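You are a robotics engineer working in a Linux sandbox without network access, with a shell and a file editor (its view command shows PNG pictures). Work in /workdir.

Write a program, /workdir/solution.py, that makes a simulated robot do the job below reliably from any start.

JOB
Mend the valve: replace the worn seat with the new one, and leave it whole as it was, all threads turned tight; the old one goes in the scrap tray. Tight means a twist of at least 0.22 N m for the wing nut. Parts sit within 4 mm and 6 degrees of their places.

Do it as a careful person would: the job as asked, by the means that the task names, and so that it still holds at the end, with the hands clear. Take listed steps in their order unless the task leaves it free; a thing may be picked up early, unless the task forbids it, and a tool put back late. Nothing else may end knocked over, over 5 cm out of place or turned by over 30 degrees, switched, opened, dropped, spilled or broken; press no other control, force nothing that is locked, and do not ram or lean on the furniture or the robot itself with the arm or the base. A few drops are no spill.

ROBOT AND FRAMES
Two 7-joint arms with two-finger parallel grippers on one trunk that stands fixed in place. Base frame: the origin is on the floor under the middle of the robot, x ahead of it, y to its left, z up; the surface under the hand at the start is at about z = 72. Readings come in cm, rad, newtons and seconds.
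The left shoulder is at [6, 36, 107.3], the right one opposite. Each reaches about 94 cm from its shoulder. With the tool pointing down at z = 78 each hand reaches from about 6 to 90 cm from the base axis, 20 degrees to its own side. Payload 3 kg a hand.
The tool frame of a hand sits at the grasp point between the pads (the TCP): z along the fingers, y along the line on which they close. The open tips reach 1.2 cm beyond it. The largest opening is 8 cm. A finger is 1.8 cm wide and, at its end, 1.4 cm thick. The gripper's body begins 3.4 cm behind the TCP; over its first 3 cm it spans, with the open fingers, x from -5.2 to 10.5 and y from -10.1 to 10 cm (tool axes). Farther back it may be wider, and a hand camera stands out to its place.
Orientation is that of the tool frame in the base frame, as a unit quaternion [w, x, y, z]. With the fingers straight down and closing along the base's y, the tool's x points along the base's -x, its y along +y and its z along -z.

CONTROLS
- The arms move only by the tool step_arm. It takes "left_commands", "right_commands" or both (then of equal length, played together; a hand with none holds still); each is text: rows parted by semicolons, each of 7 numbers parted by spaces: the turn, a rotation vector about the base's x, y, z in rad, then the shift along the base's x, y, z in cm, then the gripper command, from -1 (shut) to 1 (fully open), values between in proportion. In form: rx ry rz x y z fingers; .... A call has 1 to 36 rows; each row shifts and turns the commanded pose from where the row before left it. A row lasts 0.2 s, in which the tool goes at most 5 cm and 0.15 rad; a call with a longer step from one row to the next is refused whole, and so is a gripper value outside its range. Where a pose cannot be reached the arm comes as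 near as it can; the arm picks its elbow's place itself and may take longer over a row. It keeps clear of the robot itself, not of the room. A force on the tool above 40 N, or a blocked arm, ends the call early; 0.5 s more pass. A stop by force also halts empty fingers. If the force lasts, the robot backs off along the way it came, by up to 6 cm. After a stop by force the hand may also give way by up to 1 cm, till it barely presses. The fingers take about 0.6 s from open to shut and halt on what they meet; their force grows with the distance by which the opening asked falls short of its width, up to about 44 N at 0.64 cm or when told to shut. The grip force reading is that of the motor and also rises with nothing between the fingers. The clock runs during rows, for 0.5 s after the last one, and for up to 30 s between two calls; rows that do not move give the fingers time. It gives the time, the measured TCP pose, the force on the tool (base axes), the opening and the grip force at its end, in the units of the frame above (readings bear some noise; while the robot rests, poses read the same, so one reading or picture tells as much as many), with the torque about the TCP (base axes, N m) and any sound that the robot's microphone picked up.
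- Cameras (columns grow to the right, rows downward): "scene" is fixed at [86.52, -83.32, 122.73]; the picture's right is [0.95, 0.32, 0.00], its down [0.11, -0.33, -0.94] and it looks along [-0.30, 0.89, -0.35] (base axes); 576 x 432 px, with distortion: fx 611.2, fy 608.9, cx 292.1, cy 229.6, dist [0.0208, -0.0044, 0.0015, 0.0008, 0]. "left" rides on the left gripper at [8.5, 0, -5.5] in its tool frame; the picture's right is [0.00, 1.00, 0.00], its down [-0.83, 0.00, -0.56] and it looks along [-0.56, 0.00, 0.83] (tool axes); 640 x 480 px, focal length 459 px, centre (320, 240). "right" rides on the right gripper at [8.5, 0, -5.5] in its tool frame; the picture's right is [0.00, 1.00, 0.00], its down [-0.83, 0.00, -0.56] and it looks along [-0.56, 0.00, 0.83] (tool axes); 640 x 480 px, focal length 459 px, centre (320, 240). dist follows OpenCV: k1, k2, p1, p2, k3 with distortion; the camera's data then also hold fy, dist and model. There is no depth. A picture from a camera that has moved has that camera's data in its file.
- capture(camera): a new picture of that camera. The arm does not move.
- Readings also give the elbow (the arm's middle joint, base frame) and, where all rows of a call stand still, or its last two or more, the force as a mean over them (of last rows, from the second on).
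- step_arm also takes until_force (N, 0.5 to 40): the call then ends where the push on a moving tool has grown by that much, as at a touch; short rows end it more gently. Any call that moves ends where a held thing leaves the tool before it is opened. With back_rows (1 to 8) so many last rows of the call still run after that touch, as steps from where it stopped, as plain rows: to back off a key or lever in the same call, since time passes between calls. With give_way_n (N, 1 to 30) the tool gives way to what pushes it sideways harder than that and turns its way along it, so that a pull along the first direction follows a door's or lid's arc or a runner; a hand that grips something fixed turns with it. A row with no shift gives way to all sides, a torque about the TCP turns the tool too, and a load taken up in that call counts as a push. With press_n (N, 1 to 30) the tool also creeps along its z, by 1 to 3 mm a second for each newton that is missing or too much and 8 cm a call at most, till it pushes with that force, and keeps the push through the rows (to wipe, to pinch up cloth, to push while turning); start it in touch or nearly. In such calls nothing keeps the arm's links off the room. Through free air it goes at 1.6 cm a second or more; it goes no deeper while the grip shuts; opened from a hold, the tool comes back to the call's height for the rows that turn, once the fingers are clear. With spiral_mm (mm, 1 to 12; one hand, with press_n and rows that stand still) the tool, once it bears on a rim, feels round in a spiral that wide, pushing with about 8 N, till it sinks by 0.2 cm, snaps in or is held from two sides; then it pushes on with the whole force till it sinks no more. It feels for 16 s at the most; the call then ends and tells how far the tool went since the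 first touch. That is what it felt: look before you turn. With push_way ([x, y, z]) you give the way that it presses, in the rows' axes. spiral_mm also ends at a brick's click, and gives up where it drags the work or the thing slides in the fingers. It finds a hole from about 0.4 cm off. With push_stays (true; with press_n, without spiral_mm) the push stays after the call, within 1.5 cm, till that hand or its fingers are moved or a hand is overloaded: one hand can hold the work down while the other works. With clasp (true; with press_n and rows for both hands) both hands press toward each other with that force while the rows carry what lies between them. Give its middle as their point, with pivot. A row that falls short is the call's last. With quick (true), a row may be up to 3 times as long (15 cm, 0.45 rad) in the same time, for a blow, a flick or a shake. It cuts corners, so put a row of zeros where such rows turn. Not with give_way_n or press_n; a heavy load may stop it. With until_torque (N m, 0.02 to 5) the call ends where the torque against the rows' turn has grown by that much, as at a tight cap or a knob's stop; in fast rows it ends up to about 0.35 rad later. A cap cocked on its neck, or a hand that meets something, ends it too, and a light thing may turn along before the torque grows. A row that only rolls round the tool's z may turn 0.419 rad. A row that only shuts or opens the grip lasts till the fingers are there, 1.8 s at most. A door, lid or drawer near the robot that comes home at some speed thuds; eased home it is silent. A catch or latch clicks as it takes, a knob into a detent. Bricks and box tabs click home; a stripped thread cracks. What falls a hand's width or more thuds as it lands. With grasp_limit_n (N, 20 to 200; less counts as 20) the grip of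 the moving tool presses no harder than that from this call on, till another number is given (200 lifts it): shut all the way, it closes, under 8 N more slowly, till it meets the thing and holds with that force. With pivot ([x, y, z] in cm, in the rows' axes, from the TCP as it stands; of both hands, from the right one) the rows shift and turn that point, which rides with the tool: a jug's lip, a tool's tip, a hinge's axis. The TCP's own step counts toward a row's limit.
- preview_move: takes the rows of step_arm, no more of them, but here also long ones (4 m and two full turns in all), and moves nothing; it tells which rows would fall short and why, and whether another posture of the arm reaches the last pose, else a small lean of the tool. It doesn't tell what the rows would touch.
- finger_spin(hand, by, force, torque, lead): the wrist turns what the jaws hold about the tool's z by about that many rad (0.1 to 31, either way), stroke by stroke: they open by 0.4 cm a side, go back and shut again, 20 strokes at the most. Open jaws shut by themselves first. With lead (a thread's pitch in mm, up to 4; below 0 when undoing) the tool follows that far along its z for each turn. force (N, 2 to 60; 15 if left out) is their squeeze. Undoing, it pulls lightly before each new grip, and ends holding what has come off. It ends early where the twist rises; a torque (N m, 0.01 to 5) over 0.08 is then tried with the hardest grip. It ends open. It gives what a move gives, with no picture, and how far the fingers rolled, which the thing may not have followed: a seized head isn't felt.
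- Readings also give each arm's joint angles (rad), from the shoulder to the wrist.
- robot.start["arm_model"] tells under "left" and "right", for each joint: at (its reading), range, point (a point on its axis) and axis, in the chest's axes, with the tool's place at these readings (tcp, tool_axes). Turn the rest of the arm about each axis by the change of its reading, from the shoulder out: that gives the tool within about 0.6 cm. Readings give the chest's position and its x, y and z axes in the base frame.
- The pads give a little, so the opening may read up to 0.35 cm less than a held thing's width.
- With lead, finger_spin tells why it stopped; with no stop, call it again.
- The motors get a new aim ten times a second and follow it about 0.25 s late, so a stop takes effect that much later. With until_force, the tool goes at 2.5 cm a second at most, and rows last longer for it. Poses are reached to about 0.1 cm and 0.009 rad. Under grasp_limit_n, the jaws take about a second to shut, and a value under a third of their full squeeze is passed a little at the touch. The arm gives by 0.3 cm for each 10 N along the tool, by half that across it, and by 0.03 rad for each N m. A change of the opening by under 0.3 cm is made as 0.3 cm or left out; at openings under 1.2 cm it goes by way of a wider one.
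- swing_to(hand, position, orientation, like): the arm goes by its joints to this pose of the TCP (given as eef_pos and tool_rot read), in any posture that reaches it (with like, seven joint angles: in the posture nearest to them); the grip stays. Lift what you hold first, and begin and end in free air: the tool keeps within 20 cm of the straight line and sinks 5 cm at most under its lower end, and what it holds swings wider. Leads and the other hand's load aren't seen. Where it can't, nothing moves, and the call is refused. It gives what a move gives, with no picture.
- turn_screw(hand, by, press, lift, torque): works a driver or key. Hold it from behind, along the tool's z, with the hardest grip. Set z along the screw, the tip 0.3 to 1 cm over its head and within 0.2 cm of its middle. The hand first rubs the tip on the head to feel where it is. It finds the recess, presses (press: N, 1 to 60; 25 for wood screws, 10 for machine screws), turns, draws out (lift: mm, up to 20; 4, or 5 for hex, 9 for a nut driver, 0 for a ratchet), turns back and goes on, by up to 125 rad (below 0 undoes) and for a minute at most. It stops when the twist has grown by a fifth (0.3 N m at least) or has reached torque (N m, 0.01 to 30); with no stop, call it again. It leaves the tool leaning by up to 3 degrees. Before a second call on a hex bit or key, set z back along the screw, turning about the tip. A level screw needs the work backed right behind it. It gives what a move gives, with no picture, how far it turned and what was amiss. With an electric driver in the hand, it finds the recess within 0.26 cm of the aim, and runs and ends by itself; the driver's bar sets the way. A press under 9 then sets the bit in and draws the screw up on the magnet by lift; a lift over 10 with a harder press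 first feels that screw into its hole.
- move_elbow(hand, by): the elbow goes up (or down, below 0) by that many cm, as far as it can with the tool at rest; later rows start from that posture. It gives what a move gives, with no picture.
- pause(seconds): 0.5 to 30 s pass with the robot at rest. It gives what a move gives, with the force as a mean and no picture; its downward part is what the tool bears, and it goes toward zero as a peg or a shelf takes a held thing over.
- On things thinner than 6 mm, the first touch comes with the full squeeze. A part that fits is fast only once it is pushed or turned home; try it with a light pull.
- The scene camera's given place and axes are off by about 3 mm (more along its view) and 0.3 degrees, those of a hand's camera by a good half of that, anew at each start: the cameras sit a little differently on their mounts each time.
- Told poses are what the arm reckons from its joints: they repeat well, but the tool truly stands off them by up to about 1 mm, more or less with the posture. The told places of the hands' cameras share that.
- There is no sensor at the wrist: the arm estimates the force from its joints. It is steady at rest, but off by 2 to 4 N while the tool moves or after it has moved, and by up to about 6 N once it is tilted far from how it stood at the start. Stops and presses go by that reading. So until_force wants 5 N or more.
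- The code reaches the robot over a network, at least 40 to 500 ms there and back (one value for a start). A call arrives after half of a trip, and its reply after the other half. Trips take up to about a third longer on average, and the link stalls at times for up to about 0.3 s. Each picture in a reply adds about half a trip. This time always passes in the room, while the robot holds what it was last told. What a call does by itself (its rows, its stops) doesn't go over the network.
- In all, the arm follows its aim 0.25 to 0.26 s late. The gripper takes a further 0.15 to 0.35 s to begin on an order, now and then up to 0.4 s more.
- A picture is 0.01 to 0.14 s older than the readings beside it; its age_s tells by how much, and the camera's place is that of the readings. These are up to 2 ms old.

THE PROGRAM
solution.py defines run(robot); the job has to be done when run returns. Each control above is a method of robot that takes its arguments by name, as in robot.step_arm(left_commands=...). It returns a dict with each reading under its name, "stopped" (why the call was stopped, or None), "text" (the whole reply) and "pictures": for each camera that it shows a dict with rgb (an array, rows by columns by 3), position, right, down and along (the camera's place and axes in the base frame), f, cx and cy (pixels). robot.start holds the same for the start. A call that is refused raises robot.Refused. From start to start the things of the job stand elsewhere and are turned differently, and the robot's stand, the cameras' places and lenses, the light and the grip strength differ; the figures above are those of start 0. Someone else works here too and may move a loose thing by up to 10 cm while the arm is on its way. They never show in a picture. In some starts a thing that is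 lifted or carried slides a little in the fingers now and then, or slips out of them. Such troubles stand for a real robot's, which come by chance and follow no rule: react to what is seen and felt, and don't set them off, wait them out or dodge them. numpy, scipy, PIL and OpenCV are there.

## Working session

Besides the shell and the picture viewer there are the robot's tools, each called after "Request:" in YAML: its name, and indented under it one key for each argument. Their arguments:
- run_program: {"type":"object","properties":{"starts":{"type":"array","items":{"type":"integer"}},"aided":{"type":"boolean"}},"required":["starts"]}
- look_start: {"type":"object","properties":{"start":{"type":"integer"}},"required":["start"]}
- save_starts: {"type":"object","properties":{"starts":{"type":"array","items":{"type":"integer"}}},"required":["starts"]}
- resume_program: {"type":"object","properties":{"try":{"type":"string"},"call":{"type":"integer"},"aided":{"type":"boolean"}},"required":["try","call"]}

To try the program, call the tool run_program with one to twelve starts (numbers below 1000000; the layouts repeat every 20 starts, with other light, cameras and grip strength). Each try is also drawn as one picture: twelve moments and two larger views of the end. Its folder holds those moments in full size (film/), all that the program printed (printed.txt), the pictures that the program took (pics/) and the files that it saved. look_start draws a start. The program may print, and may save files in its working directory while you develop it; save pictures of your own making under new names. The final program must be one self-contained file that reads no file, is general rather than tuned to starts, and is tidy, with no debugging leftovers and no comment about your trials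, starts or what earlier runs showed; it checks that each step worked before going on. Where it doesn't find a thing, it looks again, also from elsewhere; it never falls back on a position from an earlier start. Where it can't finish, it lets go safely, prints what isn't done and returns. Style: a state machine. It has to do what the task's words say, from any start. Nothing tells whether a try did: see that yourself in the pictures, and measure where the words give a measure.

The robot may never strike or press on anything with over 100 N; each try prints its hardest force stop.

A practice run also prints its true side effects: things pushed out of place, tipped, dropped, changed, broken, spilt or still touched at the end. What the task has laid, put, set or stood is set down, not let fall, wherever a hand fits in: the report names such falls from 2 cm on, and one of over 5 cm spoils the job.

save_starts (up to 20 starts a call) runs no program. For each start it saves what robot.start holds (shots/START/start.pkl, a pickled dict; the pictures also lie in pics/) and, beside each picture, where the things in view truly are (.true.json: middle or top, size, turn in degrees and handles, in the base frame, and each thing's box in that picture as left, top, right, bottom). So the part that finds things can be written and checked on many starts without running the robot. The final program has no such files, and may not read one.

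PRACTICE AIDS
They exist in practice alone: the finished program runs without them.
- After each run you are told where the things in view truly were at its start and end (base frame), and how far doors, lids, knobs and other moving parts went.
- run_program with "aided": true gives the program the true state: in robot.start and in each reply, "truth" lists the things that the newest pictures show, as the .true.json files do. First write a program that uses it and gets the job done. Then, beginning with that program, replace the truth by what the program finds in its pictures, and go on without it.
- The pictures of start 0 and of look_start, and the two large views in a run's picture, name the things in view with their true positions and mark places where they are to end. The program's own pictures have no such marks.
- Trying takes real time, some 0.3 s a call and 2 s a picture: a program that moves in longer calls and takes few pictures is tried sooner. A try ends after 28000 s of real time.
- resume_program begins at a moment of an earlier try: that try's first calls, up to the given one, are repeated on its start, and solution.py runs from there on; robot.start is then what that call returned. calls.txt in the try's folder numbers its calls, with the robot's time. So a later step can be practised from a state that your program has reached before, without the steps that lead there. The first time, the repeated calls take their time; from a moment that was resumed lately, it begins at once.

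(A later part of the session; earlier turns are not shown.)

View /workdir/tmp/m.jpg

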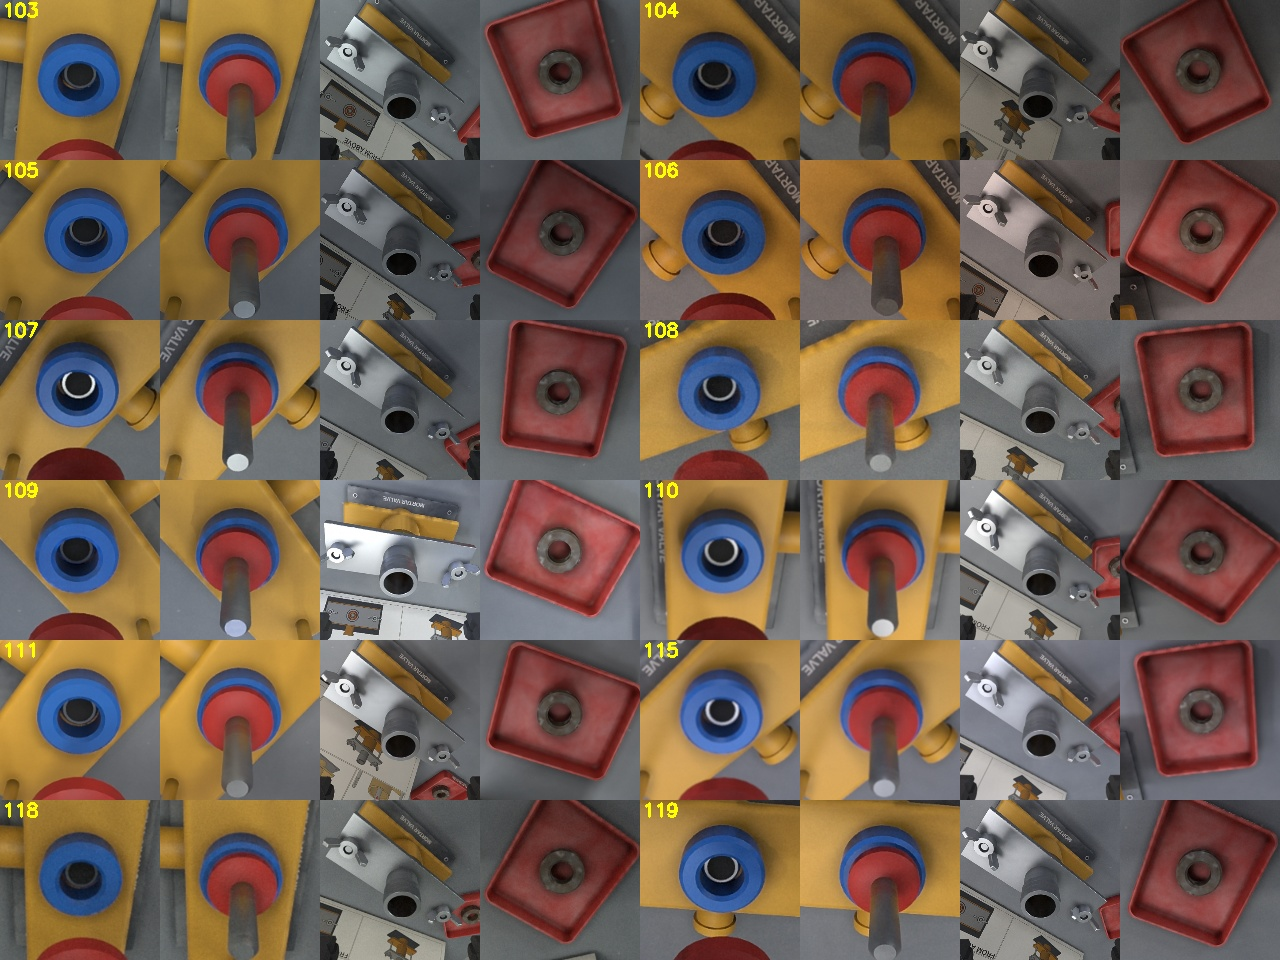

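Request:
run_program:
  starts: [220,221,222,232,233,234,236,237,247,248,249,255]

```text
start 220: the program ran to its end; ended at 986 s after 451 calls; force stops 0; side effects: none; picture: runs/046_start220/film.png
truly, at the start (base frame, cm): new seat middle [56.4, -5.6, 72.8], turned -79.0 degrees; valve barrel middle [67.1, -14.8, 79.0], turned -45.0 degrees; stem guide middle [67.1, -14.8, 82.0], turned -45.0 degrees; outlet cover middle [67.1, -14.8, 84.9], turned -45.0 degrees; wing nut middle [62.4, -10.1, 84.3], turned -45.0 degrees; wing nut middle [71.8, -19.4, 84.3], turned -45.0 degrees; scrap top [51.5, 7.0, 72.4], turned -64.0 degrees; scrap tray middle [51.5, 7.0, 73.2], turned -64.0 degrees; leaflet middle [86.6, 2.4, 85.3], turned -47.0 degrees
truly, at the end (base frame, cm): valve poppet middle [67.1, -14.7, 80.5], turned -26.0 degrees; valve barrel middle [67.2, -14.8, 79.0], turned -44.0 degrees; stem guide middle [67.1, -14.8, 82.0], turned -47.0 degrees; outlet cover middle [67.1, -14.7, 84.9], turned -45.0 degrees; wing nut middle [62.4, -10.1, 84.3], turned 155.0 degrees; wing nut middle [71.8, -19.4, 84.3], turned -59.0 degrees; worn seat middle [51.3, 7.0, 73.2], turned -65.0 degrees; scrap top [51.5, 7.0, 72.4], turned -64.0 degrees
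Trouble: the poppet slipped out of the fingers.
Trouble: the first wing nut slipped out of the fingers.
The valve has its new seat, both nuts are tight, and the worn seat is in the scrap tray.

start 221: the program ran to its end; ended at 781 s after 371 calls; force stops 0; side effects: none; picture: runs/046_start221/film.png
truly, at the start (base frame, cm): new seat middle [60.9, 3.9, 72.8], turned -5.0 degrees; valve barrel middle [70.6, -4.2, 79.0], turned -45.0 degrees; stem guide middle [70.6, -4.2, 82.0], turned -45.0 degrees; outlet cover middle [70.6, -4.2, 84.9], turned -45.0 degrees; wing nut middle [66.0, 0.5, 84.3], turned -45.0 degrees; wing nut middle [75.3, -8.8, 84.3], turned -45.0 degrees; scrap top [46.2, 8.4, 72.4], turned -63.0 degrees; scrap tray middle [46.2, 8.4, 73.2], turned -63.0 degrees; leaflet middle [88.1, 15.5, 85.3], turned -52.0 degrees
truly, at the end (base frame, cm): new seat middle [70.7, -4.1, 77.3], turned -40.0 degrees; valve barrel middle [70.6, -4.2, 79.0], turned -47.0 degrees; stem guide middle [70.6, -4.3, 82.0], turned -47.0 degrees; outlet cover middle [70.7, -4.2, 84.9], turned -45.0 degrees; wing nut middle [66.0, 0.5, 84.3], turned 170.0 degrees; wing nut middle [75.3, -8.8, 84.3], turned -48.0 degrees; worn seat middle [46.3, 8.4, 73.2], turned 7.0 degrees; scrap top [46.2, 8.4, 72.4], turned -63.0 degrees
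The valve has its new seat, both nuts are tight, and the worn seat is in the scrap tray.

start 222: the program ran to its end; ended at 900 s after 391 calls; force stops 0; side effects: none; picture: runs/046_start222/film.png
truly, at the start (base frame, cm): new seat middle [55.7, -16.2, 72.8], turned -113.0 degrees; valve barrel middle [70.6, -11.2, 79.0], turned -45.0 degrees; stem guide middle [70.6, -11.2, 82.0], turned -45.0 degrees; outlet cover middle [70.6, -11.2, 84.9], turned -45.0 degrees; wing nut middle [66.0, -6.6, 84.3], turned -45.0 degrees; wing nut middle [75.3, -15.9, 84.3], turned -45.0 degrees; scrap top [49.8, 4.0, 72.4], turned -56.0 degrees; scrap tray middle [49.8, 4.0, 73.2], turned -56.0 degrees
truly, at the end (base frame, cm): valve barrel middle [70.7, -11.2, 79.0], turned -45.0 degrees; stem guide middle [70.7, -11.2, 82.0], turned -44.0 degrees; outlet cover middle [70.6, -11.3, 84.9], turned -45.0 degrees; wing nut middle [66.0, -6.6, 84.3], turned -23.0 degrees; wing nut middle [75.3, -15.9, 84.3], turned -62.0 degrees; worn seat middle [49.9, 3.9, 73.2], turned 15.0 degrees; scrap top [49.8, 4.0, 72.4], turned -56.0 degrees
Trouble: the stem guide slipped out of the fingers.
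The valve has its new seat, both nuts are tight, and the worn seat is in the scrap tray.

start 232: the program ran to its end; ended at 876 s after 415 calls; force stops 0; side effects: none; picture: runs/046_start232/film.png
truly, at the start (base frame, cm): new seat middle [67.0, -12.1, 72.8], turned 162.0 degrees; valve barrel middle [70.6, -4.2, 79.0], turned -45.0 degrees; stem guide middle [70.6, -4.2, 82.0], turned -45.0 degrees; outlet cover middle [70.6, -4.2, 84.9], turned -45.0 degrees; wing nut middle [66.0, 0.5, 84.3], turned -45.0 degrees; wing nut middle [75.3, -8.8, 84.3], turned -45.0 degrees; scrap top [49.9, 1.3, 72.4], turned -13.0 degrees; test cube middle [84.4, -46.2, 74.5], turned -48.0 degrees; leaflet middle [90.1, 5.9, 85.3], turned -55.0 degrees
truly, at the end (base frame, cm): valve barrel middle [70.6, -4.2, 79.0], turned -44.0 degrees; stem guide middle [70.6, -4.4, 82.0], turned -44.0 degrees; outlet cover middle [70.5, -4.2, 84.9], turned -45.0 degrees; wing nut middle [66.0, 0.5, 84.3], turned -19.0 degrees; wing nut middle [75.3, -8.8, 84.3], turned 126.0 degrees; worn seat middle [49.6, 1.5, 73.2], turned -24.0 degrees; scrap top [49.9, 1.3, 72.4], turned -13.0 degrees
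Trouble: the second wing nut slipped out of the fingers.
Trouble: the fingers did not get the first wing nut.
The valve has its new seat, both nuts are tight, and the worn seat is in the scrap tray.

start 233: the program ran to its end; ended at 815 s after 375 calls; force stops 0; side effects: none; picture: runs/046_start233/film.png
truly, at the start (base frame, cm): new seat middle [69.8, -17.7, 72.8], turned 130.0 degrees; valve barrel middle [70.6, -4.2, 79.0], turned -45.0 degrees; stem guide middle [70.6, -4.2, 82.0], turned -45.0 degrees; outlet cover middle [70.6, -4.2, 84.9], turned -45.0 degrees; wing nut middle [66.0, 0.5, 84.3], turned -45.0 degrees; wing nut middle [75.3, -8.8, 84.3], turned -45.0 degrees; scrap top [56.5, 5.6, 72.4], turned -45.0 degrees; scrap tray middle [56.5, 5.6, 73.2], turned -45.0 degrees; leaflet middle [85.8, 16.9, 85.3], turned -61.0 degrees
truly, at the end (base frame, cm): valve barrel middle [70.7, -4.1, 79.0], turned -43.0 degrees; stem guide middle [70.7, -4.2, 82.0], turned -47.0 degrees; outlet cover middle [70.7, -4.2, 84.9], turned -45.0 degrees; wing nut middle [66.0, 0.5, 84.3], turned 156.0 degrees; wing nut middle [75.3, -8.8, 84.3], turned -38.0 degrees; worn seat middle [56.3, 5.4, 73.2], turned -45.0 degrees; scrap top [56.5, 5.6, 72.4], turned -45.0 degrees
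The valve has its new seat, both nuts are tight, and the worn seat is in the scrap tray.

start 234: the program ran to its end; ended at 798 s after 376 calls; force stops 0; side effects: none; picture: runs/046_start234/film.png
truly, at the start (base frame, cm): new seat middle [59.0, -9.5, 72.8], turned 106.0 degrees; valve barrel middle [70.6, -4.2, 79.0], turned -45.0 degrees; stem guide middle [70.6, -4.2, 82.0], turned -45.0 degrees; outlet cover middle [70.6, -4.2, 84.9], turned -45.0 degrees; wing nut middle [66.0, 0.5, 84.3], turned -45.0 degrees; wing nut middle [75.3, -8.8, 84.3], turned -45.0 degrees; scrap top [49.4, 10.9, 72.4], turned -66.0 degrees; leaflet middle [83.1, 20.7, 85.3], turned -55.0 degrees; scrap tray middle [49.4, 10.9, 73.2], turned -66.0 degrees
truly, at the end (base frame, cm): new seat middle [70.6, -4.2, 77.3], turned 72.0 degrees; valve barrel middle [70.6, -4.2, 79.0], turned -45.0 degrees; stem guide middle [70.6, -4.1, 82.0], turned -47.0 degrees; outlet cover middle [70.6, -4.0, 84.9], turned -45.0 degrees; wing nut middle [66.0, 0.5, 84.3], turned -32.0 degrees; wing nut middle [75.3, -8.8, 84.3], turned -46.0 degrees; worn seat middle [49.4, 11.0, 73.2], turned 3.0 degrees; scrap top [49.4, 10.9, 72.4], turned -66.0 degrees
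Trouble: the first wing nut sits so in the fingers that the hand lacks room there.
The valve has its new seat, both nuts are tight, and the worn seat is in the scrap tray.

start 236: the program ran to its end; ended at 853 s after 380 calls; force stops 0; side effects: none; picture: runs/046_start236/film.png
truly, at the start (base frame, cm): new seat middle [73.6, -6.3, 72.8], turned 129.0 degrees; valve barrel middle [63.6, -11.2, 79.0], turned -45.0 degrees; stem guide middle [63.6, -11.2, 82.0], turned -45.0 degrees; outlet cover middle [63.6, -11.2, 84.9], turned -45.0 degrees; wing nut middle [58.9, -6.6, 84.3], turned -45.0 degrees; wing nut middle [68.2, -15.9, 84.3], turned -45.0 degrees; scrap top [47.1, 3.5, 72.4], turned -53.0 degrees; leaflet middle [76.9, 13.9, 85.3], turned -41.0 degrees; scrap tray middle [47.1, 3.5, 73.2], turned -53.0 degrees
truly, at the end (base frame, cm): new seat middle [63.6, -11.2, 77.3], turned 114.0 degrees; valve barrel middle [63.6, -11.3, 79.0], turned -45.0 degrees; stem guide middle [63.7, -11.2, 82.0], turned -47.0 degrees; outlet cover middle [63.5, -11.3, 84.9], turned -45.0 degrees; wing nut middle [58.9, -6.6, 84.3], turned 159.0 degrees; wing nut middle [68.2, -15.9, 84.3], turned 126.0 degrees; worn seat middle [47.4, 3.7, 73.2], turned -52.0 degrees; scrap top [47.1, 3.5, 72.4], turned -53.0 degrees
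The valve has its new seat, both nuts are tight, and the worn seat is in the scrap tray.

start 237: the program ran to its end; ended at 926 s after 369 calls; force stops 0; side effects: none; picture: runs/046_start237/film.png
truly, at the start (base frame, cm): new seat middle [55.6, -9.1, 72.8], turned 51.0 degrees; valve barrel middle [67.1, -7.7, 79.0], turned -45.0 degrees; stem guide middle [67.1, -7.7, 82.0], turned -45.0 degrees; outlet cover middle [67.1, -7.7, 84.9], turned -45.0 degrees; wing nut middle [62.4, -3.0, 84.3], turned -45.0 degrees; wing nut middle [71.8, -12.4, 84.3], turned -45.0 degrees; scrap top [44.6, 4.3, 72.4], turned -34.0 degrees; leaflet middle [75.0, 13.5, 85.3], turned -41.0 degrees; scrap tray middle [44.6, 4.3, 73.2], turned -34.0 degrees
truly, at the end (base frame, cm): new seat middle [67.1, -7.6, 77.3], turned 45.0 degrees; valve barrel middle [67.1, -7.7, 79.0], turned -44.0 degrees; stem guide middle [67.2, -7.7, 82.0], turned -45.0 degrees; outlet cover middle [67.0, -7.7, 84.9], turned -45.0 degrees; wing nut middle [62.4, -3.0, 84.3], turned 167.0 degrees; wing nut middle [71.8, -12.4, 84.3], turned 147.0 degrees; worn seat middle [44.5, 4.4, 73.2], turned -34.0 degrees; scrap top [44.6, 4.3, 72.4], turned -34.0 degrees
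The valve has its new seat, both nuts are tight, and the worn seat is in the scrap tray.

start 247: the program ran to its end; ended at 899 s after 398 calls; force stops 0; side effects: none; picture: runs/046_start247/film.png
truly, at the start (base frame, cm): new seat middle [84.9, -1.7, 72.8], turned -144.0 degrees; valve barrel middle [74.2, -7.7, 79.0], turned -45.0 degrees; stem guide middle [74.2, -7.7, 82.0], turned -45.0 degrees; outlet cover middle [74.2, -7.7, 84.9], turned -45.0 degrees; wing nut middle [69.5, -3.0, 84.3], turned -45.0 degrees; wing nut middle [78.8, -12.4, 84.3], turned -45.0 degrees; scrap top [59.0, 11.8, 72.4], turned -57.0 degrees; scrap tray middle [59.0, 11.8, 73.2], turned -57.0 degrees
truly, at the end (base frame, cm): new seat middle [74.2, -7.8, 77.3], turned 169.0 degrees; valve barrel middle [74.2, -7.7, 79.0], turned -44.0 degrees; stem guide middle [74.2, -7.7, 82.0], turned -47.0 degrees; outlet cover middle [74.2, -7.8, 84.9], turned -45.0 degrees; wing nut middle [69.5, -3.0, 84.3], turned 145.0 degrees; wing nut middle [78.8, -12.4, 84.3], turned 127.0 degrees; worn seat middle [59.0, 12.1, 73.2], turned -58.0 degrees; scrap top [59.0, 11.8, 72.4], turned -57.0 degrees
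The valve has its new seat, both nuts are tight, and the worn seat is in the scrap tray.

start 248: the program ran to its end; ended at 856 s after 374 calls; force stops 0; side effects: none; picture: runs/046_start248/film.png
truly, at the start (base frame, cm): new seat middle [70.6, -21.2, 72.8], turned -151.0 degrees; valve barrel middle [63.6, -11.2, 79.0], turned -45.0 degrees; stem guide middle [63.6, -11.2, 82.0], turned -45.0 degrees; outlet cover middle [63.6, -11.2, 84.9], turned -45.0 degrees; wing nut middle [58.9, -6.6, 84.3], turned -45.0 degrees; wing nut middle [68.2, -15.9, 84.3], turned -45.0 degrees; scrap top [48.7, -2.5, 72.4], turned -46.0 degrees; leaflet middle [82.0, 8.5, 85.3], turned -40.0 degrees
truly, at the end (base frame, cm): valve barrel middle [63.6, -11.2, 79.0], turned -45.0 degrees; stem guide middle [63.6, -11.3, 82.0], turned -47.0 degrees; outlet cover middle [63.6, -11.3, 84.9], turned -45.0 degrees; wing nut middle [58.9, -6.6, 84.3], turned 159.0 degrees; wing nut middle [68.2, -15.9, 84.3], turned -52.0 degrees; worn seat middle [48.6, -2.7, 73.2], turned -43.0 degrees; scrap top [48.7, -2.5, 72.4], turned -46.0 degrees
The valve has its new seat, both nuts are tight, and the worn seat is in the scrap tray.

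start 249: the program ran to its end; ended at 843 s after 409 calls; force stops 0; side effects: none; picture: runs/046_start249/film.png
truly, at the start (base frame, cm): new seat middle [53.3, 49.3, 72.8], turned 66.0 degrees; valve barrel middle [62.9, 42.0, 79.0], turned 0.0 degrees; stem guide middle [62.9, 42.0, 82.0], turned 0.0 degrees; outlet cover middle [62.9, 42.0, 84.9], turned 0.0 degrees; wing nut middle [56.3, 42.0, 84.3], turned 0.0 degrees; wing nut middle [69.5, 42.0, 84.3], turned 0.0 degrees; scrap top [45.6, 29.6, 72.4], turned -34.0 degrees
truly, at the end (base frame, cm): valve barrel middle [62.9, 41.9, 79.0], turned 0.0 degrees; stem guide middle [62.9, 41.9, 82.0], turned 2.0 degrees; outlet cover middle [62.9, 41.9, 84.9], turned 0.0 degrees; wing nut middle [56.3, 42.0, 84.3], turned -130.0 degrees; wing nut middle [69.5, 42.0, 84.3], turned 32.0 degrees; worn seat middle [45.8, 29.6, 73.2], turned -44.0 degrees; scrap top [45.6, 29.6, 72.4], turned -34.0 degrees; scrap tray middle [45.6, 29.6, 73.2], turned -34.0 degrees
Trouble: the fingers did not get the new seat.
The valve has its new seat, both nuts are tight, and the worn seat is in the scrap tray.

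start 255: the program ran to its end; ended at 843 s after 400 calls; force stops 0; side effects: none; picture: runs/046_start255/film.png
truly, at the start (base frame, cm): new seat middle [75.0, -15.4, 72.8], turned -28.0 degrees; valve barrel middle [67.1, -7.7, 79.0], turned -45.0 degrees; outlet cover middle [67.1, -7.7, 84.9], turned -45.0 degrees; wing nut middle [62.4, -3.0, 84.3], turned -45.0 degrees; wing nut middle [71.8, -12.4, 84.3], turned -45.0 degrees; scrap top [51.4, -0.3, 72.4], turned -44.0 degrees; leaflet middle [84.7, 13.5, 85.3], turned -43.0 degrees; scrap tray middle [51.4, -0.3, 73.2], turned -44.0 degrees; test cube middle [80.8, -49.7, 74.5], turned -48.0 degrees
truly, at the end (base frame, cm): valve barrel middle [67.1, -7.7, 79.0], turned -44.0 degrees; stem guide middle [67.2, -7.7, 82.0], turned -44.0 degrees; outlet cover middle [67.1, -7.7, 84.9], turned -45.0 degrees; wing nut middle [62.4, -3.0, 84.3], turned -29.0 degrees; wing nut middle [71.8, -12.4, 84.3], turned 132.0 degrees; worn seat middle [51.4, -0.3, 73.2], turned -33.0 degrees; scrap top [51.4, -0.3, 72.4], turned -44.0 degrees
Trouble: the first wing nut sits so in the fingers that the hand lacks room there.
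The valve has its new seat, both nuts are tight, and the worn seat is in the scrap tray.
```

```bash
cd /workdir; python3 dev/verify.py 046; md5sum solution.py runs/046_start220/solution.py runs/045_start103/solution.py; cat runs/04[56]_start*/printed.txt | sed 's/first \|second //' | sort | uniq -c | sort -rn; grep -l slipped runs/04[56]_start*/printed.txt | wc -l
```

```text
666f54300233f79f365434eeefc91310  solution.py
666f54300233f79f365434eeefc91310  runs/046_start220/solution.py
666f54300233f79f365434eeefc91310  runs/045_start103/solution.py
     24 The valve has its new seat, both nuts are tight, and the worn seat is in the scrap tray.
      5 Trouble: the wing nut slipped out of the fingers.
      3 Trouble: the wing nut sits so in the fingers that the hand lacks room there.
      2 Trouble: the fingers did not get the new seat.
      1 Trouble: the worn seat sits so in the fingers that the hand lacks room there.
      1 Trouble: the stem guide slipped out of the fingers.
      1 Trouble: the stem guide is not where it was.
      1 Trouble: the poppet slipped out of the fingers.
      1 Trouble: the poppet is not where it was.
      1 Trouble: the new seat slipped out of the fingers.
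      1 Trouble: the fingers did not get the wing nut.
7
```

View /workdir/tmp/m.jpg

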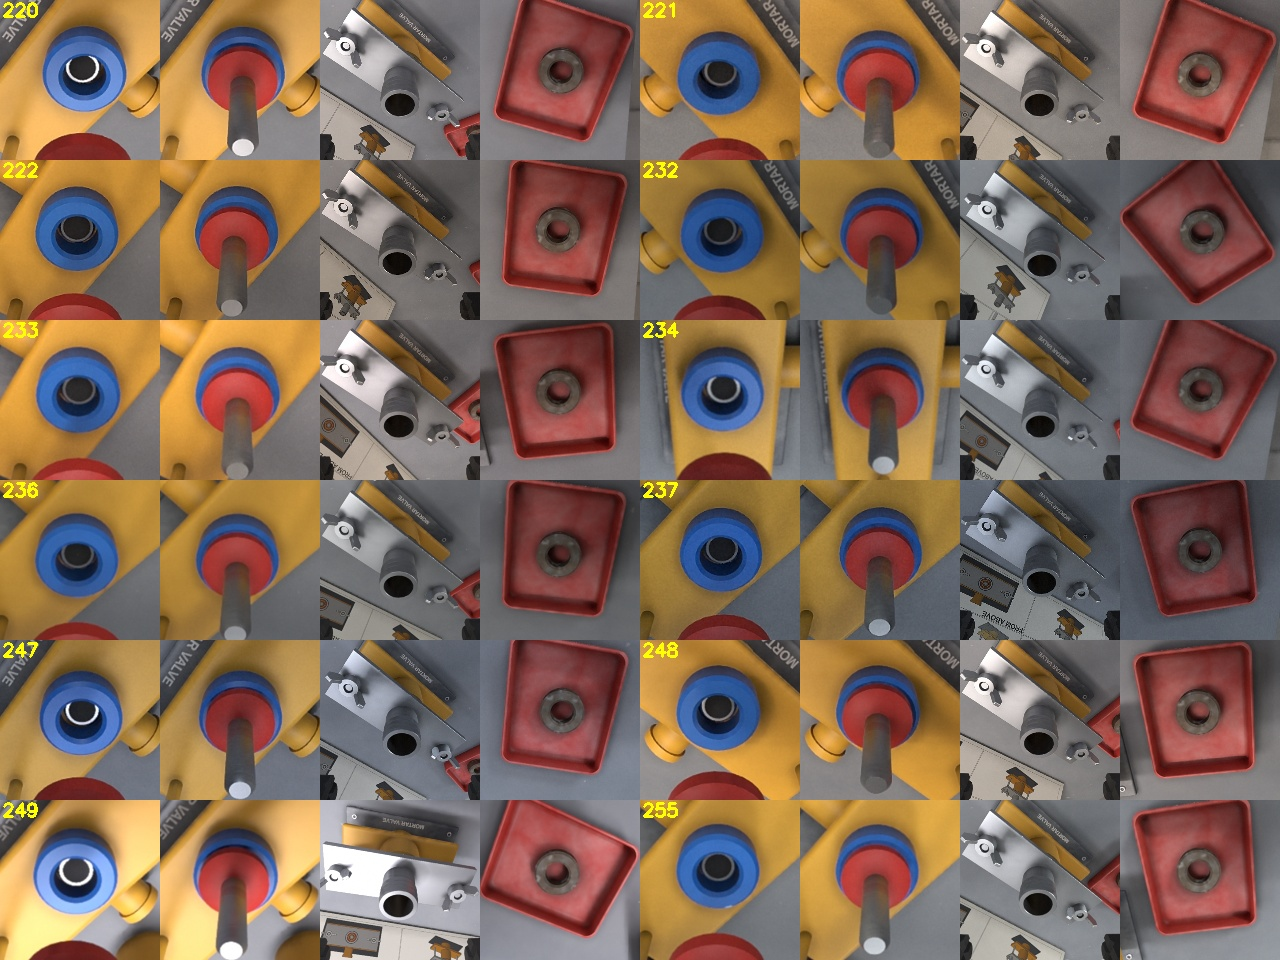

